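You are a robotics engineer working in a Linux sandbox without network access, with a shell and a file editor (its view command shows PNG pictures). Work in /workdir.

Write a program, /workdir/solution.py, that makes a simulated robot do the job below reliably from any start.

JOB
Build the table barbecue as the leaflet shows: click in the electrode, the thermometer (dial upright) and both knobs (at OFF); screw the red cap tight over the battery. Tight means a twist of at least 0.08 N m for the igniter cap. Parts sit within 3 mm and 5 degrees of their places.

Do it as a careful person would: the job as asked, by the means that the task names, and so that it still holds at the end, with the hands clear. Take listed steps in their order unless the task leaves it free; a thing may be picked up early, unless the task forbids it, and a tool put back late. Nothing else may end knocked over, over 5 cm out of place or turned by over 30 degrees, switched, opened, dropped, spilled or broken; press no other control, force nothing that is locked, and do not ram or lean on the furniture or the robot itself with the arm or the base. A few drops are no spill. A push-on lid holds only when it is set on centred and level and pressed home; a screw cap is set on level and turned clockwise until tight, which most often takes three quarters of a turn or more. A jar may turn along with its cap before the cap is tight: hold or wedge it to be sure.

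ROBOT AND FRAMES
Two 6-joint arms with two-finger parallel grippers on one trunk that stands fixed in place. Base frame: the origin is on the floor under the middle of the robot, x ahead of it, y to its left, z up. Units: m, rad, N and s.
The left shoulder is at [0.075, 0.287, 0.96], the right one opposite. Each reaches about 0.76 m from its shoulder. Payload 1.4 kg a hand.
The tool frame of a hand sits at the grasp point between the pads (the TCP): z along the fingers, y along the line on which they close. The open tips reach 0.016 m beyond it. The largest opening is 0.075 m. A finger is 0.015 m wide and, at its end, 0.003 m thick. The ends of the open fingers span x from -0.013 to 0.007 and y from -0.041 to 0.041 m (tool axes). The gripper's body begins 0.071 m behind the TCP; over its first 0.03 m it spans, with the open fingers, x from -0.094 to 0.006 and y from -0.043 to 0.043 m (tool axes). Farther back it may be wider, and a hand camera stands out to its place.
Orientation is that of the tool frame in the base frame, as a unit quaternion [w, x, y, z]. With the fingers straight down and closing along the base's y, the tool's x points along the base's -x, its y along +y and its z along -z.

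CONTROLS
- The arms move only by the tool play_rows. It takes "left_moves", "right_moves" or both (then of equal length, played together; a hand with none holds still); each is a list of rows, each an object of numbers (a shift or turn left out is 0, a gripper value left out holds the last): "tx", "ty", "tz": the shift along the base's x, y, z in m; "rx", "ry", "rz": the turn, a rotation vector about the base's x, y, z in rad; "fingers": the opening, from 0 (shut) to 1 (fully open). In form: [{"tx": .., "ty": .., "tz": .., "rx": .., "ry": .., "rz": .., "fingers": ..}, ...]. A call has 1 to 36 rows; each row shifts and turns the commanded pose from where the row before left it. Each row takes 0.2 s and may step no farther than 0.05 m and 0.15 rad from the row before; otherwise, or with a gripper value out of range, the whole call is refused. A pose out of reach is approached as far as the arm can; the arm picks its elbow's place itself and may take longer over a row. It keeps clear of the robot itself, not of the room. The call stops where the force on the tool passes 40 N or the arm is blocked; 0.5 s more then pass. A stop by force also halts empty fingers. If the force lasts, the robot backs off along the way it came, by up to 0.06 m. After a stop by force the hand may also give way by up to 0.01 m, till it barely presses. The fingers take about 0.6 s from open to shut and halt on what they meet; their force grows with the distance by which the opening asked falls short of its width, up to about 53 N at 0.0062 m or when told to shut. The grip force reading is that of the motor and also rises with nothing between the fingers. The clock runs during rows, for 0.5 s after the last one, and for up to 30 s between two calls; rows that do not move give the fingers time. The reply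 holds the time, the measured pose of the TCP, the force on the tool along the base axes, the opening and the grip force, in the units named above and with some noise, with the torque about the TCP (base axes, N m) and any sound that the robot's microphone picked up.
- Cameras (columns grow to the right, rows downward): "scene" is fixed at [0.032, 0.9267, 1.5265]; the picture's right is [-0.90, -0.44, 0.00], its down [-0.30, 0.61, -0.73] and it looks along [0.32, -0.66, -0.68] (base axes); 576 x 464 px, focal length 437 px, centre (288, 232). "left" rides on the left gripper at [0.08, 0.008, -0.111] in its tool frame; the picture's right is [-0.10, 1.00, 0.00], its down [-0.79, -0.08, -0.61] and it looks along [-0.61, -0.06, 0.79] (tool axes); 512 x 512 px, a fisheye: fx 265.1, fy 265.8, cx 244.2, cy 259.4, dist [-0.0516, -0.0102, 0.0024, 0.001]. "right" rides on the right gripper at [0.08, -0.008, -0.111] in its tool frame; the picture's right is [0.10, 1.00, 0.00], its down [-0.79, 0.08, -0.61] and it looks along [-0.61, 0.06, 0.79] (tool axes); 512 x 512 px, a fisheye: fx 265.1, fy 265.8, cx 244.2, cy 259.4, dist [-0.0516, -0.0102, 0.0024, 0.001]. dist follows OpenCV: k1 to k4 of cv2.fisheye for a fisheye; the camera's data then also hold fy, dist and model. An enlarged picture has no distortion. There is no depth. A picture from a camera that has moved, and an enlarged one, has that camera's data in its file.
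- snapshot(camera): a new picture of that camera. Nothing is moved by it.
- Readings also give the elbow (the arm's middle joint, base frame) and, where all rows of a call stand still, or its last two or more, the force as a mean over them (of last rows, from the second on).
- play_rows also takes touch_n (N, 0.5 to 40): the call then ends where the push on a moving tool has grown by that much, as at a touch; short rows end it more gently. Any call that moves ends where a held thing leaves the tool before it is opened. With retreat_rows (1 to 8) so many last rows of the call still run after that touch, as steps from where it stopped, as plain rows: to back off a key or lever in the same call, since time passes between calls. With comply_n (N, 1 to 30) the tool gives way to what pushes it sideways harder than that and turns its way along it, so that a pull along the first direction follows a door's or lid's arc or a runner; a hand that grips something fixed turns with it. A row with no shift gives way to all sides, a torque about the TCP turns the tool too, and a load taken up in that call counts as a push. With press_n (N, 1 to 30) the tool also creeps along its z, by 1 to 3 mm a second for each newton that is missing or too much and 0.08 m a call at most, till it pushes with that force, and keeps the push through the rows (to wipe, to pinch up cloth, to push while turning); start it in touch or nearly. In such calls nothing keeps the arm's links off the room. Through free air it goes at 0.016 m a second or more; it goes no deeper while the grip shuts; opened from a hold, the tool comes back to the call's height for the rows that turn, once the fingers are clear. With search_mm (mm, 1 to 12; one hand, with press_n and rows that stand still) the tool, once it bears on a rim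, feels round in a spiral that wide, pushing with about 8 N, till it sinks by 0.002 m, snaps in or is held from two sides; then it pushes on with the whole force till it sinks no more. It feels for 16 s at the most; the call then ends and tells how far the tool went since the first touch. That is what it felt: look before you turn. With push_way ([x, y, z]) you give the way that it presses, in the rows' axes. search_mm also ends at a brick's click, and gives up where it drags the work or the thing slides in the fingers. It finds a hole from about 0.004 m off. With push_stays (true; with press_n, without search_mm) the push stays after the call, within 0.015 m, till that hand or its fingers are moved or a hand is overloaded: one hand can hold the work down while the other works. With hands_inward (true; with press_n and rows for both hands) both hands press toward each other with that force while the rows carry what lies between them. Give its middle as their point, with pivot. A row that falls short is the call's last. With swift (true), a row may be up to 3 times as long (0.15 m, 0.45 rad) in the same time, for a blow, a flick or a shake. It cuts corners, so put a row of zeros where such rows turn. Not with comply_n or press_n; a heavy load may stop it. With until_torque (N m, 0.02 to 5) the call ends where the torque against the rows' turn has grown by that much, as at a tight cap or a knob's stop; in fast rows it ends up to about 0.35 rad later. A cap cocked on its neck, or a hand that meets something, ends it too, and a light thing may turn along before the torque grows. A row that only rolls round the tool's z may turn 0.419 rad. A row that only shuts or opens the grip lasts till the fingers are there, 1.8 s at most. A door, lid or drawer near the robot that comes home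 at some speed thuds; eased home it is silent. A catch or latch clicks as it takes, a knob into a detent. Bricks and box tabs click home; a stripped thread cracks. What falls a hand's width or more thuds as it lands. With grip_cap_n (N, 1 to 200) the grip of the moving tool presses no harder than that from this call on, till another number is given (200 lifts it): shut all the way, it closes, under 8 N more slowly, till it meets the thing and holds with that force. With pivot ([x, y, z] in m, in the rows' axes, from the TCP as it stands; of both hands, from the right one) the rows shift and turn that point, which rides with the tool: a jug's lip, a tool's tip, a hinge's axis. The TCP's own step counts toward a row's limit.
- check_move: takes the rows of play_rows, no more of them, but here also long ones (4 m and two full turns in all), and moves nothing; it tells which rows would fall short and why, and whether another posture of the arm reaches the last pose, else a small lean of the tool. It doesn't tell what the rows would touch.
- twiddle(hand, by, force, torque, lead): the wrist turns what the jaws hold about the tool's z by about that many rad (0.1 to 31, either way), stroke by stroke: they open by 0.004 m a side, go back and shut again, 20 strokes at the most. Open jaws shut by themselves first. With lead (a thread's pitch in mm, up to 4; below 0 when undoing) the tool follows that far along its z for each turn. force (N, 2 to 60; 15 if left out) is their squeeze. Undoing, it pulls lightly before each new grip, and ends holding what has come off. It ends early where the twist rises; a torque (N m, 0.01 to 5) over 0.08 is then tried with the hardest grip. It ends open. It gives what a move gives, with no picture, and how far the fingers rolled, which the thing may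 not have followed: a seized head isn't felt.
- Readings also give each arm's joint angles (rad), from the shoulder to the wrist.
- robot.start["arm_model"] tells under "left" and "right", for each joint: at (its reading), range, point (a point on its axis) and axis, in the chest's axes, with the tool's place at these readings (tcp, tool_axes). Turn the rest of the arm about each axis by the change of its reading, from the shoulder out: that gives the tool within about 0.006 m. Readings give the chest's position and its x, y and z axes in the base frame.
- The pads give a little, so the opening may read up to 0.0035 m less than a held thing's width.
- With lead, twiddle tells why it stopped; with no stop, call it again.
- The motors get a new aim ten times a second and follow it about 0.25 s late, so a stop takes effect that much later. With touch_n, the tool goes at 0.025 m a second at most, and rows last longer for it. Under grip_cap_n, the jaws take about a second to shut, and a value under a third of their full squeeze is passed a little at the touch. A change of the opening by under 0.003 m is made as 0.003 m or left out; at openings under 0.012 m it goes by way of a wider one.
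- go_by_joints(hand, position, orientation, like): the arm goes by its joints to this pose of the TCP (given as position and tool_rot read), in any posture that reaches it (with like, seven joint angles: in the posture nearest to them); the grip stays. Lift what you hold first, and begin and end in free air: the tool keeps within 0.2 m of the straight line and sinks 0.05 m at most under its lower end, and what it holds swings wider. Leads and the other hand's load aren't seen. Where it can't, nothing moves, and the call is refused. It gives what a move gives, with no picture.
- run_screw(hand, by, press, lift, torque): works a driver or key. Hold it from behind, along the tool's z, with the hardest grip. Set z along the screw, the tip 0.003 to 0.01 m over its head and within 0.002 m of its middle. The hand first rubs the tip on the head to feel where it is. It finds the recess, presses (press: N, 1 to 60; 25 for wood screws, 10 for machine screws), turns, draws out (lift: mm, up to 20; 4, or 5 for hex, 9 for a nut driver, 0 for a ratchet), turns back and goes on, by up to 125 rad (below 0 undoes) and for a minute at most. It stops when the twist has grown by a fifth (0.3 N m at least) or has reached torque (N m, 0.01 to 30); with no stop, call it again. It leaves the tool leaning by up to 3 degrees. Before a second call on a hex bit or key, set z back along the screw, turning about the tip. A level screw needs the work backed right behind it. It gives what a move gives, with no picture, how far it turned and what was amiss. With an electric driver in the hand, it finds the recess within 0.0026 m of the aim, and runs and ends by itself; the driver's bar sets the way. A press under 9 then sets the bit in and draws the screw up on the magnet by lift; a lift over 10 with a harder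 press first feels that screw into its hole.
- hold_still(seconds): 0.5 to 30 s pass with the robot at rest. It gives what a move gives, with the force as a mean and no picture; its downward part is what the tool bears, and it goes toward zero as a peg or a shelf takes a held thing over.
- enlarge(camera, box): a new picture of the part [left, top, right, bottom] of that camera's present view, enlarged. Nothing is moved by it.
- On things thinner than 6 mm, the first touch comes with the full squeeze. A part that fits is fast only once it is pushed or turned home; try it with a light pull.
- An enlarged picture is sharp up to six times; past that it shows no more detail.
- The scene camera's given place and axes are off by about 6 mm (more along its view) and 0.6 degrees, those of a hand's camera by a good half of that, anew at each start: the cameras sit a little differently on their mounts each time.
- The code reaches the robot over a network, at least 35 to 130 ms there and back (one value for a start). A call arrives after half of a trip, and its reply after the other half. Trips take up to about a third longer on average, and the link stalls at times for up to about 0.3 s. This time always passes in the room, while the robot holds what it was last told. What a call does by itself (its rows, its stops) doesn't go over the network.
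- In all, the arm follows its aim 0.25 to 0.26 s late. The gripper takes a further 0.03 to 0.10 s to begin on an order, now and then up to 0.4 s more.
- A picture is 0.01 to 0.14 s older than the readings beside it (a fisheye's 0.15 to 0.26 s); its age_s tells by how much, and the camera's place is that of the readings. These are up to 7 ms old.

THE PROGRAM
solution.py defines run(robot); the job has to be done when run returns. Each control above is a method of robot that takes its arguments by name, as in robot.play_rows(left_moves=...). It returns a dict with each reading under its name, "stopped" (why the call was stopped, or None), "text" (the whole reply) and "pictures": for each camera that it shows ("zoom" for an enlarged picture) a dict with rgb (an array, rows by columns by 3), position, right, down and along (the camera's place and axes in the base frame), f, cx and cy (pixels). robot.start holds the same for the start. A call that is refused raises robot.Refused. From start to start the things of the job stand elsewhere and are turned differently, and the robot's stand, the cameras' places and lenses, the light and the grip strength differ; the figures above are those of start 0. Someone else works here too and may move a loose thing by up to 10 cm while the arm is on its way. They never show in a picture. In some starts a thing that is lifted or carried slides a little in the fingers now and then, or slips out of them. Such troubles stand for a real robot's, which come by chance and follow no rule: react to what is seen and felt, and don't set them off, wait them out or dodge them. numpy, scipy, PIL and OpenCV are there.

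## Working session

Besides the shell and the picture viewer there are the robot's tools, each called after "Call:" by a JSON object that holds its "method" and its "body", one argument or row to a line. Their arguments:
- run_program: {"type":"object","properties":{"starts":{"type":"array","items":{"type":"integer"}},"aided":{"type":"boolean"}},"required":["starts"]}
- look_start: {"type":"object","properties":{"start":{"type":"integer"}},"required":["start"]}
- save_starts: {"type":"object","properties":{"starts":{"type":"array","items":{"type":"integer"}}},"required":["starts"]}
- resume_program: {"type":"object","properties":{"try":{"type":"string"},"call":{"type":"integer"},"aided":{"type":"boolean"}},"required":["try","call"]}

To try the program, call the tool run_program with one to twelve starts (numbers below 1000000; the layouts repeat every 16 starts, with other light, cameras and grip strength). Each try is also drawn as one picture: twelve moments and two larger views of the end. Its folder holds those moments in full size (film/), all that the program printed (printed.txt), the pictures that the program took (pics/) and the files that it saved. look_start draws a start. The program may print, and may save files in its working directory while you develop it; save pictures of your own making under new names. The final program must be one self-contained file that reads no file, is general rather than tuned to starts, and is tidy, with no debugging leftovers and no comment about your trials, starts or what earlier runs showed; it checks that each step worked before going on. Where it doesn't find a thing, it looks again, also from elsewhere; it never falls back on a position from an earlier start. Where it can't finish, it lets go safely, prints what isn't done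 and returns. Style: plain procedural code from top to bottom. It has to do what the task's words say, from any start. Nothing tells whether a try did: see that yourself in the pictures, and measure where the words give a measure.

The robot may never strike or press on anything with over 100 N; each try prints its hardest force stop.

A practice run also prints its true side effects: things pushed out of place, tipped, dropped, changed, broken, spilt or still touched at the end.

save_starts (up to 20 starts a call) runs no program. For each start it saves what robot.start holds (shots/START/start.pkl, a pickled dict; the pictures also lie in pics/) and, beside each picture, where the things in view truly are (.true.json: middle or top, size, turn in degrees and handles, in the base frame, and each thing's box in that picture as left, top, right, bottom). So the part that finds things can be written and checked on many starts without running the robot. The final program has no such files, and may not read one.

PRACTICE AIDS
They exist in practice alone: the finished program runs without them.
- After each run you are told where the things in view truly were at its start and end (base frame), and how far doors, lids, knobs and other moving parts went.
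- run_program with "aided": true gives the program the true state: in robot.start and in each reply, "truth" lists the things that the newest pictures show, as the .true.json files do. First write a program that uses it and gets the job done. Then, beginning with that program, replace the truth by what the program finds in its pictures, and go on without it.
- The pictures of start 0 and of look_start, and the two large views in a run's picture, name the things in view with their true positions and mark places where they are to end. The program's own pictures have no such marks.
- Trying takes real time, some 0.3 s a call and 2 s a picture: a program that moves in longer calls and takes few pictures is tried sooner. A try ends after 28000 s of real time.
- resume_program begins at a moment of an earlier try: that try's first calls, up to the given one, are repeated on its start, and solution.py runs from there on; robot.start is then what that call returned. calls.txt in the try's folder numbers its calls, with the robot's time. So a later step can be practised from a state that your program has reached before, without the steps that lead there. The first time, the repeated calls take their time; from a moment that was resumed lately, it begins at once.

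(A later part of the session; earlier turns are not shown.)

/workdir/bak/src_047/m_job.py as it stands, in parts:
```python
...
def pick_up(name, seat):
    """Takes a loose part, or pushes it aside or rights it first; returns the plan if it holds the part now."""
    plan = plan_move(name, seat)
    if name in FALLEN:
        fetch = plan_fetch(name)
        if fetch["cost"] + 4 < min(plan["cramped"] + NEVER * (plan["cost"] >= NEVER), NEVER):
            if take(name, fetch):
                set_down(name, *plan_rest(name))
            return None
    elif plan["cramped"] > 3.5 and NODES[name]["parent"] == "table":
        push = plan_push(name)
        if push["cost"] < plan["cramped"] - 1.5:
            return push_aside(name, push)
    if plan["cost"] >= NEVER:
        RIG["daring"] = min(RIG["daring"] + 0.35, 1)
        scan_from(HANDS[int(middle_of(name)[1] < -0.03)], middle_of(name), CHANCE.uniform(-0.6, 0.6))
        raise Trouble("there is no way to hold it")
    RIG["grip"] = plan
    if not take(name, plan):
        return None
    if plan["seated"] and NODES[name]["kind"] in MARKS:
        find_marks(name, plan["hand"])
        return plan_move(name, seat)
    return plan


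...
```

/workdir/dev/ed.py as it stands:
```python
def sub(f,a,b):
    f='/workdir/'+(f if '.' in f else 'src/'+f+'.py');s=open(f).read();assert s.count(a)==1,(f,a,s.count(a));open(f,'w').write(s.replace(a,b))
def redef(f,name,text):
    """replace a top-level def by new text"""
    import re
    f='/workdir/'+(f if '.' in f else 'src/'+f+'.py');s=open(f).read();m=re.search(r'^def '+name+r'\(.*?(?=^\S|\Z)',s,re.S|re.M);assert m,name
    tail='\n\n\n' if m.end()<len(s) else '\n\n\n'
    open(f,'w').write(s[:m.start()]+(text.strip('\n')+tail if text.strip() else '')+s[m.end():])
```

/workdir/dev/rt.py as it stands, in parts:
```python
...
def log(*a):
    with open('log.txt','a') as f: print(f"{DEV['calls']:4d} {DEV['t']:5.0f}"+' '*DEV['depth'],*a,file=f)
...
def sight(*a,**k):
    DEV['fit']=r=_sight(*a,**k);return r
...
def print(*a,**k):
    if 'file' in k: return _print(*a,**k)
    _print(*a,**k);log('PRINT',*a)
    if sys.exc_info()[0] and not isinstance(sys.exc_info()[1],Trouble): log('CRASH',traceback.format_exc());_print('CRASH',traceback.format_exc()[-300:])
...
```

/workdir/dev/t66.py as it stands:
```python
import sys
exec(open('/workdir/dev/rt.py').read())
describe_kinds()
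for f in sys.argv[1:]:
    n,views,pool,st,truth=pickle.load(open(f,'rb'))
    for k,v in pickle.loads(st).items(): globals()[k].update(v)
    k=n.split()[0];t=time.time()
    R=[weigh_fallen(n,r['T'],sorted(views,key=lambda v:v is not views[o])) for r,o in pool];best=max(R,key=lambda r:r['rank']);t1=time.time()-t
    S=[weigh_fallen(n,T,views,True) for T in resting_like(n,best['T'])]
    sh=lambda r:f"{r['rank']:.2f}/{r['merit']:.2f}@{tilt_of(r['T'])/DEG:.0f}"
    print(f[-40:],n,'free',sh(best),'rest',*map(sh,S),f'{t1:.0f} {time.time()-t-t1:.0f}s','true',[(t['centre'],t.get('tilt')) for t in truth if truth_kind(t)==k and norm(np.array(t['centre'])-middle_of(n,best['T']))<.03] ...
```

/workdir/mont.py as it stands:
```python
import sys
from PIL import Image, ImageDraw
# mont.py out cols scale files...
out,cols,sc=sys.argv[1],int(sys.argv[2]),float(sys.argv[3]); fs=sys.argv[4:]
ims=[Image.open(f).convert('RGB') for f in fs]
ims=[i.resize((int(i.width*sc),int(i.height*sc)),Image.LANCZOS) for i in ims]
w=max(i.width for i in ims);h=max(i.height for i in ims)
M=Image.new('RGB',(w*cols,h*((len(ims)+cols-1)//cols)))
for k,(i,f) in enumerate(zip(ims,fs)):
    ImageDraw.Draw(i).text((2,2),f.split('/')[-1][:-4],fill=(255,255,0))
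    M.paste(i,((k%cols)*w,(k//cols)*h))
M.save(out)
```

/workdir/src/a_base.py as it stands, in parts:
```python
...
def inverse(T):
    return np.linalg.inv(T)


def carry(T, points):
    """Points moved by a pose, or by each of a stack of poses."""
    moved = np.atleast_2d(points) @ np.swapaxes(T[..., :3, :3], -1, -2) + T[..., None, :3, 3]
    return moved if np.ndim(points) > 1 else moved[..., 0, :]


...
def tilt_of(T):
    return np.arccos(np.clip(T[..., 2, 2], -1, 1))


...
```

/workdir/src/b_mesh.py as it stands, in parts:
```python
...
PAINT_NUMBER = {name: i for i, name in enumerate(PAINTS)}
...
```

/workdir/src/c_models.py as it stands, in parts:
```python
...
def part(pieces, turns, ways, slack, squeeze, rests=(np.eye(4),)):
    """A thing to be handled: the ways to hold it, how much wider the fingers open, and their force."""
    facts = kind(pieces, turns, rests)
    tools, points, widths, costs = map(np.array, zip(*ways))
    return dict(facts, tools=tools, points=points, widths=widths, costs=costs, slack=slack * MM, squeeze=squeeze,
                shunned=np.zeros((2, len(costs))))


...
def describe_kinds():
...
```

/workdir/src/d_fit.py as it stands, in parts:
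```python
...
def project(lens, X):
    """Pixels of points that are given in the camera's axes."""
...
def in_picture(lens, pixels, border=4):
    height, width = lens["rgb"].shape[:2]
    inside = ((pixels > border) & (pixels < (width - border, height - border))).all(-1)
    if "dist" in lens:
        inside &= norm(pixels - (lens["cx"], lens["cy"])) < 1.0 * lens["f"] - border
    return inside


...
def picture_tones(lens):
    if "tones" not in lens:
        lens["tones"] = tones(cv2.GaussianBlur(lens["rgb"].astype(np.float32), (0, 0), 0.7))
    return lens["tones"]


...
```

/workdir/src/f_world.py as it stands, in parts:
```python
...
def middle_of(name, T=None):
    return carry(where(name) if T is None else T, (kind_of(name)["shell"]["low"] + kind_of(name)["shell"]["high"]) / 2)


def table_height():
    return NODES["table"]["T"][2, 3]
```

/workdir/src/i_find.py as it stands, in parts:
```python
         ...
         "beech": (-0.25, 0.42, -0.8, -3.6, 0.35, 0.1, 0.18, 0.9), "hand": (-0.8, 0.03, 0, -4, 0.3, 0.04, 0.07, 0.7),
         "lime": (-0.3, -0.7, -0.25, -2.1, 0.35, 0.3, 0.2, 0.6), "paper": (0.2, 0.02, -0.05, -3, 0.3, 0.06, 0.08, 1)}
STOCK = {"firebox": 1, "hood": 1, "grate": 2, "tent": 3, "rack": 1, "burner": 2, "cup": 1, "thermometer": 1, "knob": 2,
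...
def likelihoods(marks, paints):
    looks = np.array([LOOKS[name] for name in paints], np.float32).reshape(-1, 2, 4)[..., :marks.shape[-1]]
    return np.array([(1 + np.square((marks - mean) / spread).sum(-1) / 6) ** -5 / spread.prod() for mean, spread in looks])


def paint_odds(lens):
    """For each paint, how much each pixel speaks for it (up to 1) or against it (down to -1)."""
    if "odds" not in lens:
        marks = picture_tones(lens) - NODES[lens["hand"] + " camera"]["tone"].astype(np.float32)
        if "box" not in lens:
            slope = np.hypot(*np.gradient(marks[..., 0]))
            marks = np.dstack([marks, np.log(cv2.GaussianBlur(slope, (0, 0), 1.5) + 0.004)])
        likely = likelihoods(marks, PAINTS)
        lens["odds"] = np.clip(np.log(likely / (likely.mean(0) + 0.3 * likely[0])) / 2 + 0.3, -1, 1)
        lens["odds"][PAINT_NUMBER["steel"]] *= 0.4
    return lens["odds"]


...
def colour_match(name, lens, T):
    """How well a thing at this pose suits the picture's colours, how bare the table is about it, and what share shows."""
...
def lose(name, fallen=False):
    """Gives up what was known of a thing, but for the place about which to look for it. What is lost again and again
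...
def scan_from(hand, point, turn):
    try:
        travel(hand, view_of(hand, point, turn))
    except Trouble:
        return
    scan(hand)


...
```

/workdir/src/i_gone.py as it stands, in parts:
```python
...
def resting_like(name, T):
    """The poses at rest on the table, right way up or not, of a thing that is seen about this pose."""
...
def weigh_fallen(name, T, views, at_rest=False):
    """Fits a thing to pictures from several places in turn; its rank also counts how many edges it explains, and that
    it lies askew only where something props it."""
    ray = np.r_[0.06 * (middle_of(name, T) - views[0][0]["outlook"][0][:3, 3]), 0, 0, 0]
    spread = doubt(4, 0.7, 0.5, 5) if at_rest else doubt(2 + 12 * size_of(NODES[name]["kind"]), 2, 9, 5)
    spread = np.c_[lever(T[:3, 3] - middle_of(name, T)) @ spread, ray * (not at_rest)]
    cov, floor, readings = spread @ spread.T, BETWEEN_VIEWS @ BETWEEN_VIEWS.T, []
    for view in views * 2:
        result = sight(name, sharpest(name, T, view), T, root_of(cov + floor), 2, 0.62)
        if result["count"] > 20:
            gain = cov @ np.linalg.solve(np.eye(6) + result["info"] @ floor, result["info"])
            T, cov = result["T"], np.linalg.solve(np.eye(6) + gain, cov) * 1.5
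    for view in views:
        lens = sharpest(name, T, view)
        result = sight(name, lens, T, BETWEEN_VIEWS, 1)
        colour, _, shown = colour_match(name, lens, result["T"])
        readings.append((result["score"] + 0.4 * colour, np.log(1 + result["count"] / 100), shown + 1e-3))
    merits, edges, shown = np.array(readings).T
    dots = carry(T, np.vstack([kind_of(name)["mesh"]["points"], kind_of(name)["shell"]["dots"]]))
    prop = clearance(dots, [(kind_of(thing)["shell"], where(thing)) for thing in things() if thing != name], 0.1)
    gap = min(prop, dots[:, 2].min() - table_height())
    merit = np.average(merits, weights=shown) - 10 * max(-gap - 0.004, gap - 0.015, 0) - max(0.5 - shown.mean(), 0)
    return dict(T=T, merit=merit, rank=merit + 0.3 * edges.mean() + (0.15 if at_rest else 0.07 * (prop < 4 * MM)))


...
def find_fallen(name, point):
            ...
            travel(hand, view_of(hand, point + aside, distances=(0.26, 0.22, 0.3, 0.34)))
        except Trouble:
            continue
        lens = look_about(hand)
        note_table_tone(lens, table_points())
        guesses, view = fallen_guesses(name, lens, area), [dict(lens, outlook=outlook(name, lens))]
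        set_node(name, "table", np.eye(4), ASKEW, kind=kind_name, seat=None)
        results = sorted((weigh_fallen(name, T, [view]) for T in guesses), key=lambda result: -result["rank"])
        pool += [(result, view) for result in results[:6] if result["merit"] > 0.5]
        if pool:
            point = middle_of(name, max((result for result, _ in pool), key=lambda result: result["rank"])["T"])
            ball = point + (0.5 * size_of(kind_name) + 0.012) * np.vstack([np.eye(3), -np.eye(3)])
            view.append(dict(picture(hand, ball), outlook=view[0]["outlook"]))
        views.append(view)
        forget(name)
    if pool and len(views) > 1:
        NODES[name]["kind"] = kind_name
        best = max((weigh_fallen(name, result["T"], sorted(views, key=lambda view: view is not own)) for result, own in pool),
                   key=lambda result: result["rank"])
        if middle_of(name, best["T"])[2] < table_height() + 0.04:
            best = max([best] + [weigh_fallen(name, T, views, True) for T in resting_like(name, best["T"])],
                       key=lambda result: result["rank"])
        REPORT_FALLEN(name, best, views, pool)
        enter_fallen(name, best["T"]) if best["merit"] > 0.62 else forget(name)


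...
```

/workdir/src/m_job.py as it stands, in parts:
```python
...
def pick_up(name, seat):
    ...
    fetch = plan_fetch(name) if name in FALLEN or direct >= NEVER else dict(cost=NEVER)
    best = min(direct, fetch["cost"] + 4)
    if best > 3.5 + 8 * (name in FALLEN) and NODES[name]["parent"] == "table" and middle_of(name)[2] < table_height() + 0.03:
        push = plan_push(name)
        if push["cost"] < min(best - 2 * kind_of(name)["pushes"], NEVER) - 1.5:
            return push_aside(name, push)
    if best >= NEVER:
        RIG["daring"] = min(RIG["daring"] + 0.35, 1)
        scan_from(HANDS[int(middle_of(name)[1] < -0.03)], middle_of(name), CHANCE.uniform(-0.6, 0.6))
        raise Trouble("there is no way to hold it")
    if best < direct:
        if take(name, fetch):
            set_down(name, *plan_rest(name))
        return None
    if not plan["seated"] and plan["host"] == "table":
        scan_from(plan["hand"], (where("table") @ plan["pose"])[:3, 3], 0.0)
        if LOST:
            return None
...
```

```bash
cd /workdir; python - <<'EOF'
exec(open('/workdir/dev/ed.py').read())
sub('c_models','shunned=np.zeros((2, len(costs))))','shunned=np.zeros((2, len(costs))), pushes=0)')
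EOF
grep -n "fallen\b" runs/050_start64/log.txt | cut -c1-220; python mont.py v/a.png 1 0.8 runs/050_start64/ov/fallen518.png runs/050_start64/ov/fallen970.png runs/050_start64/ov/fallen984.png; grep -n "def picture_tones" -A12 src/d_fit.py; grep -n "PAINTS" src/b_mesh.py
```

```text
883: 518   824   fallen tent 2 m 0.69 r 1.08 pool 18 at [357.8 -20.9 782.8] tilt 90 true [([0.5, 0.009, 0.751], 0), ([0.512, 0.203, 0.823], 0), ([0.345, -0.025, 0.751], 0)]
1597: 970  1561   fallen tent 2 m 0.75 r 1.12 pool 18 at [356.   -6.4 765.4] tilt 85 true [([0.5, 0.009, 0.751], 0), ([0.512, 0.204, 0.823], 0), ([0.345, -0.025, 0.751], 0)]
1623: 984  1631   fallen tent 2 m 0.59 r 1.08 pool 18 at [345.2 -24.9 754.8] tilt 2 true [([0.5, 0.009, 0.751], 0), ([0.512, 0.204, 0.823], 0), ([0.345, -0.025, 0.751], 0)]
1982:1345  2195   fallen thermometer m 0.61 r 1.10 pool 15 at [272.5   5.9 760.1] tilt 90 true [([0.272, 0.005, 0.76], 90)]
102:def picture_tones(lens):
103-    if "tones" not in lens:
104-        lens["tones"] = tones(cv2.GaussianBlur(lens["rgb"].astype(np.float32), (0, 0), 0.7))
105-    return lens["tones"]
106-
107-
108-def nearby_edges(lens, points, reach, most):
109-    """Offsets (px) and strengths (0 to 1) of the picture's best edges across each point."""
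110-    offsets = np.arange(-reach - 1.5, reach + 2)
111-    across = points["across"][:, None]
112-    line = points["pixel"][:, None] + offsets[None, :, None] * across
113-    profile = sum(sample(picture_tones(lens), line + k * across[..., ::-1] * (1, -1)) for k in (-2, 0, 2)) / 3
114-    slope = np.diff(profile, axis=1)
3:PAINTS = {"table": (140, 142, 140), "green": (62, 104, 76), "grey": (125, 130, 135), "steel": (135, 133, 128),
8:PAINT_NUMBER = {name: i for i, name in enumerate(PAINTS)}
18:PAINT_TONES = tones(list(PAINTS.values()))
```

View /workdir/v/a.png

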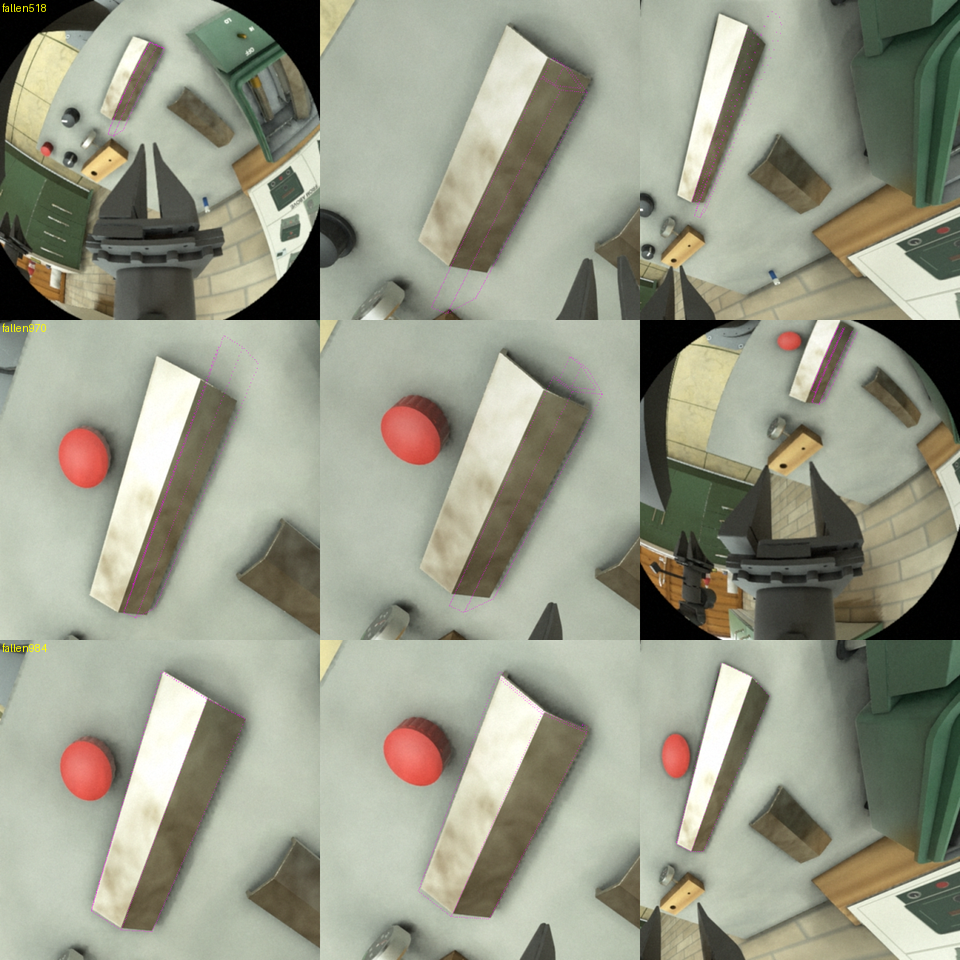

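```bash
cd /workdir; cat > dev/t75.py <<'EOF'
import sys
exec(open('/workdir/dev/rt.py').read())
describe_kinds();np.set_printoptions(precision=2)
n,views,pool,st,truth=pickle.load(open('runs/050_start64/ov/fallen984.pkl','rb'))
for k,v in pickle.loads(st).items(): globals()[k].update(v)
R=[weigh_fallen(n,r['T'],sorted(views,key=lambda v:v is not views[o])) for r,o in pool];best=max(R,key=lambda r:r['rank'])
T=best['T'];print(best['merit'],best['rank'],tilt_of(T)/DEG)
for v in views:
  for l in v:
    C=l['outlook'][0];tone=picture_tones(l)-NODES[l['hand']+' camera']['tone']
    for x in(-.012,.012):
        P=np.array([(x,y,.014) for y in np.linspace(-.05,.05,30)]);u=project(l,carry(inverse(C)@T,P));u=u[in_picture(l,u)].astype(int)
        if len(u): t=tone[u[:,1],u[:,0]];print('box' in l,x,np.median(t,0),t.std(0),np.median(l['rgb'][u[:,1],u[:,0]],0),paint_odds(l)[[PAINT_NUMBER[p] for p in('brown','white','paper','table')]][:,u[:,1],u[:,0]].mean(1))
    print('  ',sight(n,l,T,BETWEEN_VIEWS,1)['score'],colour_match(n,l,T))
EOF
python dev/t75.py; sed -n 1,20p src/b_mesh.py; sed -n 115,192p src/d_fit.py
```

```text
0.7163691407249795 1.0343214158205416 81.908858662642
False -0.012 [-0.64  0.22 -0.44] [0.05 0.03 0.05] [103.5  96.   72. ] [ 1. -1. -1. -1.]
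False 0.012 [-0.63  0.22 -0.43] [0.05 0.03 0.05] [105.  99.  73.] [ 1. -1. -1. -1.]
   0.52063395029458 (np.float64(0.66897316402364), np.float64(0.31072762077064603), np.float64(1.0))
True -0.012 [-0.62  0.22 -0.44] [0.06 0.04 0.06] [108. 100.  74.] [ 1. -1. -1. -1.]
True 0.012 [-0.61  0.2  -0.43] [0.06 0.04 0.06] [108.  101.5  75.5] [ 1. -1. -1. -1.]
   0.4867989252740237 (np.float64(0.621516435821953), np.float64(0.0869188325272666), np.float64(1.0))
False -0.012 [-0.67  0.23 -0.43] [0.07 0.03 0.03] [103.   95.   70.5] [ 1. -1. -1. -1.]
False 0.012 [-0.65  0.22 -0.42] [0.05 0.02 0.03] [104.5  96.5  72. ] [ 1. -1. -1. -1.]
   0.4218500535607623 (np.float64(0.5726789486569328), np.float64(0.181359802874235), np.float64(1.0))
True -0.012 [-0.62  0.22 -0.42] [0.09 0.03 0.05] [109. 100.  75.] [ 1. -1. -1. -1.]
True 0.012 [-0.61  0.21 -0.43] [0.06 0.03 0.03] [108.  101.   75.5] [ 1. -1. -1. -1.]
   0.44025695017399813 (np.float64(0.5241920913835078), np.float64(0.1038730449002722), np.float64(1.0))
False -0.012 [-0.66  0.22 -0.43] [0.08 0.05 0.06] [103.5  95.   71. ] [ 1. -1. -1. -1.]
False 0.012 [-0.63  0.21 -0.4 ] [0.07 0.05 0.06] [107.5  99.5  75. ] [ 1. -1. -1. -1.]
   0.5398786717764751 (np.float64(0.6799432091853198), np.float64(0.4309382230516464), np.float64(0.8707799767171129))
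True -0.012 [-0.66  0.22 -0.42] [0.07 0.05 0.07] [103.5  95.   72. ] [ 1. -1. -1. -1.]
True 0.012 [-0.65  0.21 -0.42] [0.07 0.05 0.06] [103.  97.  72.] [ 1.   -1.   -0.99 -1.  ]
   0.46772423475826674 (np.float64(0.2911899686876131), np.float64(0.18504840480302698), np.float64(0.9959239130434783))
# ---------------------------------------------------------------- meshes (given in mm)

PAINTS = {"table": (140, 142, 140), "green": (62, 104, 76), "grey": (125, 130, 135), "steel": (135, 133, 128),
          "brass": (150, 115, 35), "black": (35, 36, 38), "iron": (50, 50, 52), "shade": (8, 8, 8),
          "white": (215, 215, 205),
          "red": (165, 45, 42), "blue": (30, 60, 125), "brown": (95, 82, 64), "wood": (110, 78, 60),
          "beech": (185, 140, 85), "hand": (58, 60, 64), "lime": (70, 150, 80), "paper": (215, 215, 205)}
PAINT_NUMBER = {name: i for i, name in enumerate(PAINTS)}


def tones(rgb):
    """Lightness and two tints on a log scale, so that steps do not depend on exposure or colour cast."""
    v = np.log(np.asarray(rgb, np.float32) + 14)
    r, g, b = v[..., 0], v[..., 1], v[..., 2]
    return np.stack([(r + g + b) / 3, 2 * (r - g), 2 * (b - (r + g) / 2)], -1)


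PAINT_TONES = tones(list(PAINTS.values()))


    size = norm(points["step"])
    signed = np.maximum((slope * unit(points["step"])[:, None]).sum(2), 0)
    answer = np.where(size[:, None] > 0.3, signed, norm(slope))
    left, mid, right = answer[:, :-2], answer[:, 1:-1], answer[:, 2:]
    peak = (mid > left) & (mid >= right) & in_picture(lens, line[:, 1:-2], 2)
    place = np.arange(-reach, reach + 1) + 0.5 * (right - left) / np.maximum(2 * mid - left - right, 1e-6)
    faint = (0.016 + 0.045 * np.minimum(size, 1))[:, None]
    strength = peak * mid ** 2 / (mid ** 2 + faint ** 2) * (0.6 + 0.4 * mid / (mid.max(1, keepdims=True) + 1e-9))
    best = np.argsort(-strength, 1)[:, :most]
    return np.take_along_axis(place, best, 1), np.take_along_axis(strength, best, 1)


def pixel_motion(lens, points, C, origin):
    """How each point moves across its edge (px) for a step of the body about origin; C is the camera's pose."""
    P = points["P"]
    pull = np.stack([((project(lens, P + 1e-5 * e) - points["pixel"]) * points["across"]).sum(1)
                     for e in np.eye(3)], 1) / 1e-5 @ C[:3, :3].T
    return np.hstack([pull, np.cross(carry(C, P) - origin, pull)])


def coarse_search(J, place, strength, rarity):
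    """The shift, in units of the prior, at which most points meet an edge: a narrowing random search."""
    pick = np.random.default_rng(0)
    if len(J) > 260:
        some = pick.choice(len(J), 260, replace=False, p=rarity / rarity.sum())
        J, place, strength = J[some], place[some], strength[some]
    span = int(abs(place[strength > 0]).max(initial=1)) + 4
    grid = np.arange(-span, span + 0.5, 0.5)
    mean, root, best = np.zeros(J.shape[1]), np.eye(J.shape[1]), np.zeros(J.shape[1])
    for _ in range(7):
        width = max(1.2, 0.2 * np.median(norm(J @ root)))
        table = (strength[..., None] * np.exp(-0.5 * ((grid - place[..., None]) / width) ** 2)).max(1)
        tries = np.vstack([best, mean + pick.standard_normal((500, len(mean))) @ root.T])
        cell = np.clip(np.rint((tries @ J.T + span) * 2), 0, len(grid) - 1).astype(int)
        score = table[np.arange(len(J)), cell].mean(1) - 0.004 * (tries ** 2).sum(1)
        elite = tries[np.argsort(-score)[:30]]
        best, mean = elite[0], elite.mean(0)
        root = np.linalg.cholesky(1.3 * np.cov(elite.T).reshape(len(mean), -1) + 0.08 * root @ root.T)
    return best


def fit(lens, C, mesh, start, spread, others, rounds=4):
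    """Fits a mesh to a picture taken from C, while others, given as (mesh, pose), may hide it.

    The columns of spread are the steps from start that are as likely as one standard deviation; all rounds but the
    last two search that far. The result holds the pose, the information that the picture gave about it, the share of
    edge points that found an edge and their number."""
    back, T, z = inverse(C), start, np.zeros(spread.shape[1])
    others = [(other_mesh, back @ S) for other_mesh, S in others]
    result = dict(T=T, info=np.zeros((6, 6)), pull=np.zeros(6), score=0.0, count=0)
    for turn in range(rounds):
        wide = turn < rounds - 2
        scale = lens["f"] / norm((back @ T)[:3, 3])
        size = norm(np.ptp(mesh["points"], axis=0)) * scale
        grain = max(1, 0.12 * MM * scale + 0.0005 * size)
        points = edge_points(lens, mesh, back @ T, others, np.clip(size / (25 if wide else 50), 2, 9))
        if len(points["P"]) < 6:
            return dict(result, score=0.0, count=0)
        J = pixel_motion(lens, points, C, T[:3, 3]) / grain
        A = J @ spread
        reach = np.percentile(norm(A), 80) * (2.6 if turn == 0 else 1)
        place, strength = nearby_edges(lens, points, int(np.clip(reach * wide, 5, 50) * grain), 7 if wide else 4)
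        place = place / grain
        weight = min(1.0, 120 / len(J)) / 0.7 ** 2
        dz = coarse_search(A * 0.4 ** turn, place, strength, points["rarity"]) * 0.4 ** turn if wide else 0 * z
        for width in (2.0, 1.5, 1.2, 1.0, 1.0, 1.0):
            miss = place - (A @ dz)[:, None]
            match = strength * np.exp(-0.5 * (miss / width) ** 2)
            best = match.argmax(1)[:, None]
            w, aim = np.take_along_axis(match, best, 1)[:, 0], np.take_along_axis(place, best, 1)[:, 0]
            dz = np.linalg.solve(A.T * w @ A * weight + np.eye(len(z)), A.T @ (w * aim) * weight - z)
        z = z + dz
        T = nudge(start, spread @ z)
        result = dict(T=T, info=J.T * w @ J * weight, pull=J.T @ (w * (aim - A @ dz)) * weight,
                      score=np.average(w, weights=points["rarity"]), count=len(w))
    return result
```

```bash
cd /workdir; sed -i 's/^T=best\[.T.\];/best=max([weigh_fallen(n,T,views,True) for T in resting_like(n,best["T"])],key=lambda r:r["rank"]);T=best["T"];/' dev/t75.py; python dev/t75.py; sed -n 55,101p src/d_fit.py; grep -n '"brown"' src/c_models.py
```

```text
0.5909776861633478 1.0802947044704283 2.360072496596407
False -0.012 [ 0.18  0.09 -0.08] [0.07 0.02 0.09] [235.5 233.  208.5] [-0.74  0.24  0.96 -0.08]
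False 0.012 [-0.62  0.22 -0.44] [0.05 0.04 0.04] [107. 100.  75.] [ 1. -1. -1. -1.]
   0.48256783269924114 (np.float64(0.05418400797061619), np.float64(0.4724222778691056), np.float64(1.0))
True -0.012 [ 0.19  0.09 -0.07] [0.08 0.02 0.1 ] [236.  234.5 210.5] [-0.87  0.95  0.97 -0.71]
True 0.012 [-0.6   0.21 -0.43] [0.06 0.04 0.05] [109.  102.   75.5] [ 1. -1. -1. -1.]
   0.5077426234524524 (np.float64(-0.00921380576538026), np.float64(0.5819335141832748), np.float64(1.0))
False -0.012 [ 0.04  0.12 -0.14] [0.1  0.03 0.08] [207.  203.  176.5] [-0.02  0.17  0.92 -0.45]
False 0.012 [-0.66  0.23 -0.42] [0.07 0.03 0.03] [104.  96.  72.] [ 1. -1. -1. -1.]
   0.5908540630443153 (np.float64(0.2495401437986981), np.float64(0.34661239355652773), np.float64(1.0))
True -0.012 [ 0.08  0.12 -0.14] [0.1  0.03 0.08] [213.5 208.5 181.5] [-0.25  0.64  0.89 -0.79]
True 0.012 [-0.6   0.22 -0.42] [0.08 0.03 0.03] [111.5 101.5  77. ] [ 1. -1. -1. -1.]
   0.6357407250223319 (np.float64(0.1270196773622134), np.float64(0.4823808760577163), np.float64(1.0))
False -0.012 [0.28 0.08 0.05] [0.03 0.01 0.09] [254. 253. 242.] [-0.96  0.03  0.95  0.29]
False 0.012 [-0.64  0.22 -0.43] [0.06 0.05 0.06] [106.5  98.   73. ] [ 1. -1. -1. -1.]
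   0.719519492971948 (np.float64(-0.11844278578837651), np.float64(0.5642802216045085), np.float64(0.9267767408470926))
True -0.012 [0.27 0.08 0.03] [0.04 0.01 0.09] [252.5 251.5 237.5] [-0.97  0.95  0.93 -0.54]
True 0.012 [-0.64  0.22 -0.43] [0.06 0.05 0.06] [104.  98.  73.] [ 1. -1. -1. -1.]
   0.653899768860712 (np.float64(-0.2167047262966146), np.float64(0.5619069734271968), np.float64(1.0))
        corners = unit(corners[front])
        centre = unit(corners.sum(1))
        spread = (corners * centre[:, None]).sum(2).min(1)
        ray, face = np.nonzero(d[near] @ centre.T.astype(np.float32) > (spread - 1e-6).astype(np.float32))
        ray = near[ray]
        walls = np.cross(corners, np.roll(corners, -1, 1))
        inside = (np.einsum("ij,ikj->ik", directions[ray], walls[face]) <= 1e-12).all(1)
        ray, face = ray[inside], front[face[inside]]
        far = offset[face] / np.minimum((directions[ray] * normals[face]).sum(1), -1e-9)
        order = np.argsort(-far)
        order = order[far[order] < depth[ray[order]]]
        ray, face = ray[order], face[order]
        depth[ray], paint[ray], normal[ray], body[ray] = far[order], mesh["paint"][face], normals[face], number
    return depth, paint, normal, body


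def edge_points(lens, mesh, T, others, spacing):
    """Points on the visible edges of a mesh at pose T in the camera, with the step in tone expected across them."""
    X = carry(T, mesh["points"])
    facing = ((mesh["normals"] @ T[:3, :3].T) * X[mesh["faces"][:, 0]]).sum(1) < 0
    a, b, f, g = mesh["edges"].T
    edge = np.flatnonzero((facing[f] != facing[g]) | (mesh["marked"] & facing[f]))
    A, B = X[a[edge]], X[b[edge]]
    length = np.r_[0, np.cumsum(norm(unit(A) - unit(B)) * lens["f"])]
    at = np.arange(spacing / 2, length[-1], spacing)
    k = np.searchsorted(length, at) - 1
    share = (at - length[k]) / (length[k + 1] - length[k])
    P = A[k] + share[:, None] * (B[k] - A[k])
    pixel = project(lens, P)
    keep = in_picture(lens, pixel) & (P[:, 2] > 0.01)
    k, share, P, pixel = k[keep], share[keep], P[keep], pixel[keep]
    along = unit(project(lens, P + 1e-4 * unit(B[k] - A[k])) - pixel)
    across = along[:, ::-1] * (-1, 1)
    directions = np.vstack([unit(P), rays(lens, pixel - 1.2 * across), rays(lens, pixel + 1.2 * across)])
    depth, paint, normal, body = (np.split(v, 3) for v in first_hits(directions, [(mesh, T)] + others))
    far = norm(P)
    seen = depth[0] > far - 0.6 * MM
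    for side in (1, 2):
        seen &= (body[side] <= 0) | (depth[side] > far - 3 * MM)
    seen &= (paint[1] != paint[2]) | ((normal[1] * normal[2]).sum(1) < 0.9) | (abs(depth[1] - depth[2]) > 3 * MM)
    step = PAINT_TONES[paint[2]] - PAINT_TONES[paint[1]]
    step[:, 0] = np.sign(step[:, 0]) * np.maximum(abs(step[:, 0]) - 0.45, 0)
    runs = abs((B - A)[k][seen] @ T[:3, :3]).argmax(1)
    return dict(P=P[seen], pixel=pixel[seen], across=across[seen], step=step[seen], edge=edge[k][seen],
                share=share[seen], rarity=(np.bincount(runs)[runs] + 0.06 * len(runs)) ** -0.6)


101:                ["brown", "brass", "brass", "brass", "brown", "brown"], 13)
102:    return (rings + [block(0, 0, 9.95, 48.6, 0, 3.5, "brown"), body],
103:            [block(0, 0, 10, 48.5, 0, 22, "brown"), block(0, 0, 9.7, 66.7, 0, 3, "steel")])
108:    points, faces, paint = prism(roof, -74, 74, "brown")
111:    return [(points, faces, paint[:1] * len(faces))], [prism(roof[:3] + roof[-2:], -74, 74, "brown")]
```

```bash
cd /workdir; cat > /tmp/e2.py <<'EOF'
exec(open('/workdir/dev/ed.py').read())
sub('i_find','''"paper": (0.2, 0.02, -0.05, -3, 0.3, 0.06, 0.08, 1)}''','''"paper": (0.2, 0.02, -0.05, -3, 0.3, 0.06, 0.08, 1),
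         "glare": (0.15, 0.1, -0.08, -3, 0.2, 0.04, 0.1, 0.9)}''')
sub('i_find','''    """For each paint, how much each pixel speaks for it (up to 1) or against it (down to -1)."""''','''    """For each paint, how much each pixel speaks for it (up to 1) or against it (down to -1); browned steel may glare."""''')
sub('i_find','''        likely = likelihoods(marks, PAINTS)
        lens["odds"] = np.clip(np.log(likely / (likely.mean(0) + 0.3 * likely[0])) / 2 + 0.3, -1, 1)
        lens["odds"][PAINT_NUMBER["steel"]] *= 0.4
''','''        likely = likelihoods(marks, [*PAINTS, "glare"])
        odds = np.clip(np.log(likely / (likely[:-1].mean(0) + 0.3 * likely[0])) / 2 + 0.3, -1, 1)
        odds[PAINT_NUMBER["steel"]] *= 0.4
        odds[PAINT_NUMBER["brown"]] = np.maximum(odds[PAINT_NUMBER["brown"]], np.minimum(odds[-1], 0.4))
        lens["odds"] = odds[:-1]
''')
sub('i_gone','''    return dict(T=T, merit=merit, rank=merit + 0.3 * edges.mean() + (0.15 if at_rest else 0.07 * (prop < 4 * MM)))''',
'''    merit -= 0.1 * (not at_rest and prop > 0.01)
    return dict(T=T, merit=merit, rank=merit + 0.3 * edges.mean() + (0.1 if at_rest else 0.03 * (prop < 4 * MM)))''')
sub('i_gone','''        if middle_of(name, best["T"])[2] < table_height() + 0.04:
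            best = max([best] + [weigh_fallen(name, T, views, True) for T in resting_like(name, best["T"])],
                       key=lambda result: result["rank"])
''','''        best = max([best] + [weigh_fallen(name, T, views, True) for T in resting_like(name, best["T"])],
                   key=lambda result: result["rank"])
''')
sub('i_gone','if result["merit"] > 0.5]','if result["merit"] > 0.42]')
sub('m_job','''        scan_from(HANDS[int(middle_of(name)[1] < -0.03)], middle_of(name), CHANCE.uniform(-0.6, 0.6))
''','''        if name in FALLEN:
            lose(name)
        else:
            scan_from(HANDS[int(middle_of(name)[1] < -0.03)], middle_of(name), CHANCE.uniform(-0.6, 0.6))
''')
EOF
python /tmp/e2.py; ls runs/*/ov/fallen*.pkl | wc -l; python dev/t75.py | head -3;  (python dev/t66.py $(ls runs/04[89]*/ov/fallen*.pkl | head -14) > /tmp/a1 2>&1 &  python dev/t66.py runs/050*/ov/fallen*.pkl > /tmp/a2 2>&1; wait); cut -c15-200 /tmp/a1 /tmp/a2
```

```text
64
0.8599555325683161 1.2992725508753966 2.356695273201471
False -0.012 [ 0.18  0.09 -0.08] [0.07 0.02 0.09] [235.5 233.  208.5] [ 0.4   0.24  0.96 -0.08]
False 0.012 [-0.62  0.22 -0.44] [0.05 0.04 0.04] [107. 100.  75.] [ 1. -1. -1. -1.]
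58/ov/fallen1096.pkl thermometer free 1.20/0.69@0 rest 0.46/0.05@53 0.51/0.13@52 0.36/0.04@91 0.37/0.03@89 -0.12/-0.32@180 20 3s true [([0.405, -0.179, 0.764], 0)]
59/ov/fallen120.pkl electrode free 1.12/0.81@0 rest -0.80/-0.90@0 -0.80/-0.90@90 -0.80/-0.90@90 13 0s true [([0.36, 0.255, 0.85], 0)]
59/ov/fallen802.pkl battery free 1.13/0.86@90 rest 0.47/0.08@1 1.33/0.95@90 0.52/0.15@93 7 1s true [([0.631, -0.192, 0.747], 90)]
57/ov/fallen341.pkl burner 2 free 1.14/0.75@2 rest 1.34/0.86@2 0.97/0.49@2 0.95/0.48@100 0.69/0.21@97 0.90/0.44@97 0.73/0.26@98 8 8s true [([0.343, 0.006, 0.751], 0)]
61/ov/fallen116.pkl electrode free 1.04/0.79@0 rest -0.80/-0.90@0 -0.80/-0.90@90 -0.80/-0.90@90 12 0s true [([0.392, 0.126, 0.85], 0)]
61/ov/fallen1199.pkl hood free 1.13/0.82@0 rest 1.33/0.93@0 0.77/0.36@1 3 2s true [([0.618, 0.505, 0.793], 0)]
61/ov/fallen1314.pkl thermometer free 1.20/0.73@52 rest 1.25/0.70@52 0.35/-0.04@54 0.67/0.19@92 0.63/0.23@88 0.71/0.36@175 11 3s true [([0.359, -0.235, 0.752], 52)]
61/ov/fallen392.pkl burner 2 free 1.19/0.80@1 rest 1.39/0.89@1 1.02/0.52@2 0.95/0.47@95 0.78/0.32@95 0.97/0.51@97 0.73/0.24@96 8 7s true [([0.346, -0.096, 0.751], 0)]
61/ov/fallen536.pkl tent 2 free 1.42/1.08@0 rest 1.62/1.18@0 1.21/0.67@151 1.19/0.65@154 17 3s true [([0.546, -0.195, 0.751], 0)]
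62/ov/fallen354.pkl burner 1 free 1.13/0.73@2 rest 1.32/0.82@1 0.99/0.50@1 0.92/0.47@97 0.69/0.22@97 0.94/0.46@99 0.69/0.22@97 13 7s true [([0.365, 0.006, 0.751], 0)]
63/ov/fallen1239.pkl thermometer free 0.49/0.24@30 rest 0.03/-0.11@52 -0.27/-0.44@52 0.14/-0.04@90 -0.19/-0.36@90 0.00/-0.14@180 5 3s true []
63/ov/fallen1248.pkl thermometer free 0.63/0.34@42 rest -0.91/-1.01@52 -0.91/-1.01@52 -0.90/-1.00@90 -0.90/-1.00@90 -0.89/-0.99@180 10 1s true []
63/ov/fallen1257.pkl thermometer free 0.61/0.31@112 rest 0.48/0.06@54 0.45/-0.11@52 0.66/0.28@92 0.44/-0.07@91 0.58/0.31@178 3 4s true []
63/ov/fallen1269.pkl thermometer free 0.11/-0.02@32 rest 0.13/-0.02@52 0.32/0.10@54 0.04/-0.10@90 0.26/0.08@90 0.23/0.04@179 2 3s true []
64/ov/fallen1345.pkl thermometer free 0.86/0.52@90 rest 0.61/0.10@53 0.54/0.06@54 1.05/0.61@90 0.65/0.25@90 0.62/0.28@180 11 4s true [([0.272, 0.005, 0.76], 90)]
64/ov/fallen518.pkl tent 2 free 0.98/0.60@90 rest 1.32/0.89@2 0.94/0.42@154 1.03/0.48@154 25 4s true []
64/ov/fallen970.pkl tent 2 free 1.02/0.65@85 rest 1.29/0.86@2 1.08/0.55@161 1.00/0.46@152 27 5s true [([0.345, -0.025, 0.751], 0)]
64/ov/fallen984.pkl tent 2 free 1.20/0.86@3 rest 1.30/0.86@2 0.99/0.47@154 0.99/0.45@152 23 5s true [([0.345, -0.025, 0.751], 0)]
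65/ov/fallen1429.pkl electrode free 0.78/0.51@153 rest 0.52/0.14@3 0.52/0.15@88 0.53/0.18@90 7 2s true [([0.497, 0.067, 0.746], 90)]
65/ov/fallen1515.pkl thermometer free 0.80/0.49@93 rest 0.58/0.08@53 0.45/-0.10@53 0.99/0.59@93 0.44/-0.06@90 0.55/0.18@179 2 4s true [([0.358, 0.011, 0.76], 90)]
65/ov/fallen1576.pkl thermometer free 0.68/0.46@44 rest -0.85/-0.95@52 -0.90/-1.00@52 -0.88/-0.98@90 -0.91/-1.01@90 -0.88/-0.98@180 4 1s true []
65/ov/fallen1585.pkl thermometer free 0.70/0.44@39 rest -0.85/-0.95@52 -0.80/-0.90@52 -0.80/-0.90@90 -0.80/-0.90@90 -0.80/-0.90@180 12 1s true []
65/ov/fallen1594.pkl thermometer free 0.84/0.54@93 rest 0.57/0.07@54 0.48/-0.08@51 1.04/0.64@93 0.57/0.07@88 0.61/0.23@177 3 5s true [([0.358, 0.011, 0.76], 90)]
65/ov/fallen566.pkl tent 2 free 0.86/0.54@100 rest 1.01/0.64@2 0.93/0.52@151 1.10/0.56@155 2 4s true []
65/ov/fallen592.pkl tent 3 free 0.35/-0.05@152 rest -0.90/-1.00@0 -0.56/-0.77@151 -0.90/-1.00@154 3 3s true []
65/ov/fallen629.pkl tent 3 free 0.14/-0.13@150 rest -0.80/-0.90@0 -0.80/-0.90@154 -0.80/-0.90@154 5 0s true []
65/ov/fallen638.pkl tent 3 free 0.17/-0.18@159 rest -0.80/-0.90@0 -0.80/-0.90@154 -0.80/-0.90@154 3 1s true []
65/ov/fallen647.pkl tent 3 free 0.58/0.23@148 rest 0.93/0.53@3 0.85/0.39@156 1.13/0.59@158 7 5s true []
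65/ov/fallen656.pkl tent 3 free 0.64/0.21@168 rest 1.09/0.68@3 1.08/0.53@154 1.12/0.57@156 7 3s true []
65/ov/fallen669.pkl tent 3 free 0.21/-0.02@91 rest -0.28/-0.47@1 -0.20/-0.48@152 -0.38/-0.64@154 1 2s true []
65/ov/fallen678.pkl tent 3 free 0.96/0.75@97 rest 0.37/0.27@0 0.35/0.09@155 0.36/0.12@154 8 2s true [([0.605, 0.061, 0.751], 0)]
65/ov/fallen694.pkl tent 3 free 0.14/-0.19@156 rest -0.80/-0.90@0 -0.80/-0.90@154 -0.80/-0.90@154 1 0s true []
65/ov/fallen724.pkl tent 2 free 1.33/1.09@1 rest 1.53/1.19@1 1.10/0.66@154 1.14/0.68@153 15 2s true [([0.565, 0.074, 0.751], 0)]
65/ov/fallen764.pkl tent 3 free 0.17/-0.19@142 rest -0.90/-1.00@0 -0.17/-0.34@153 -0.90/-1.00@154 2 1s true []
65/ov/fallen772.pkl tent 3 free -0.31/-0.47@137 rest -0.80/-0.90@0 -0.82/-0.92@154 -0.80/-0.90@154 1 0s true []
65/ov/fallen780.pkl tent 3 free 0.61/0.44@78 rest 0.37/-0.04@0 0.82/0.43@154 0.48/-0.02@151 2 2s true []
65/ov/fallen789.pkl tent 3 free 0.61/0.32@123 rest 1.08/0.78@2 0.69/0.27@153 0.97/0.55@155 6 2s true []
65/ov/fallen798.pkl electrode free 1.08/0.98@150 rest 0.50/0.30@0 0.76/0.59@90 0.41/0.22@90 7 1s true [([0.497, 0.067, 0.746], 90)]
66/ov/fallen212.pkl cup free 1.10/0.68@1 rest 1.20/0.68@1 0.72/0.29@91 0.69/0.37@89 1.11/0.77@179 4 2s true [([0.378, 0.035, 0.751], 0)]
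66/ov/fallen468.pkl tent 1 free 1.35/0.94@153 rest 1.05/0.64@3 1.59/1.08@155 1.18/0.72@152 16 2s true [([0.588, 0.012, 0.75], 154)]
66/ov/fallen512.pkl tent 1 free 1.49/1.11@22 rest 0.95/0.51@6 1.07/0.53@150 1.27/0.75@156 11 3s true [([0.431, -0.028, 0.768], 22)]
66/ov/fallen570.pkl tent 1 free 1.24/0.91@8 rest 1.44/1.01@8 1.11/0.57@154 1.15/0.60@154 12 2s true [([0.388, 0.004, 0.761], 8)]
66/ov/fallen881.pkl tent 2 free 1.33/1.01@0 rest 1.53/1.11@1 1.15/0.61@155 1.24/0.70@153 15 2s true [([0.422, 0.06, 0.751], 0)]
67/ov/fallen132.pkl electrode free 1.20/0.89@180 rest -0.80/-0.90@0 -0.20/-0.32@90 -0.80/-0.90@90 6 0s true [([0.432, 0.308, 0.85], 0)]
67/ov/fallen243.pkl cup free 0.66/0.46@26 rest -0.90/-1.00@0 0.27/0.09@90 0.25/0.09@90 -0.90/-1.00@180 5 1s true []
67/ov/fallen279.pkl cup free 0.37/0.19@107 rest -0.90/-1.00@0 -0.13/-0.30@90 0.12/-0.06@90 -0.90/-1.00@180 3 1s true []
67/ov/fallen288.pkl cup free 0.61/0.44@88 rest -0.98/-1.08@0 -0.34/-0.46@90 -0.67/-0.77@90 -0.98/-1.08@180 3 0s true []
67/ov/fallen297.pkl cup free 0.26/0.00@32 rest -0.90/-1.00@0 0.26/0.03@92 -0.06/-0.17@90 -0.90/-1.00@180 1 1s true []
67/ov/fallen306.pkl cup free 0.65/0.44@97 rest 0.62/0.24@4 0.71/0.40@92 0.54/0.22@91 0.57/0.31@178 3 2s true []
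67/ov/fallen315.pkl cup free 0.14/-0.18@107 rest 0.03/-0.25@1 -0.43/-0.67@91 -0.24/-0.41@92 0.13/-0.05@179 1 2s true []
67/ov/fallen324.pkl cup free 1.18/0.77@41 rest -0.90/-1.00@0 0.41/0.21@89 0.80/0.51@89 -0.90/-1.00@180 3 1s true [([0.586, 0.156, 0.806], 147)]
67/ov/fallen654.pkl tent 2 free 1.22/0.87@1 rest 1.41/0.95@2 0.95/0.40@149 1.15/0.60@160 14 3s true [([0.348, 0.097, 0.751], 0)]
67/ov/fallen894.pkl tent 3 free 1.30/0.99@1 rest 1.49/1.09@1 1.15/0.67@149 1.13/0.65@156 14 2s true [([0.606, 0.021, 0.751], 0)]
```

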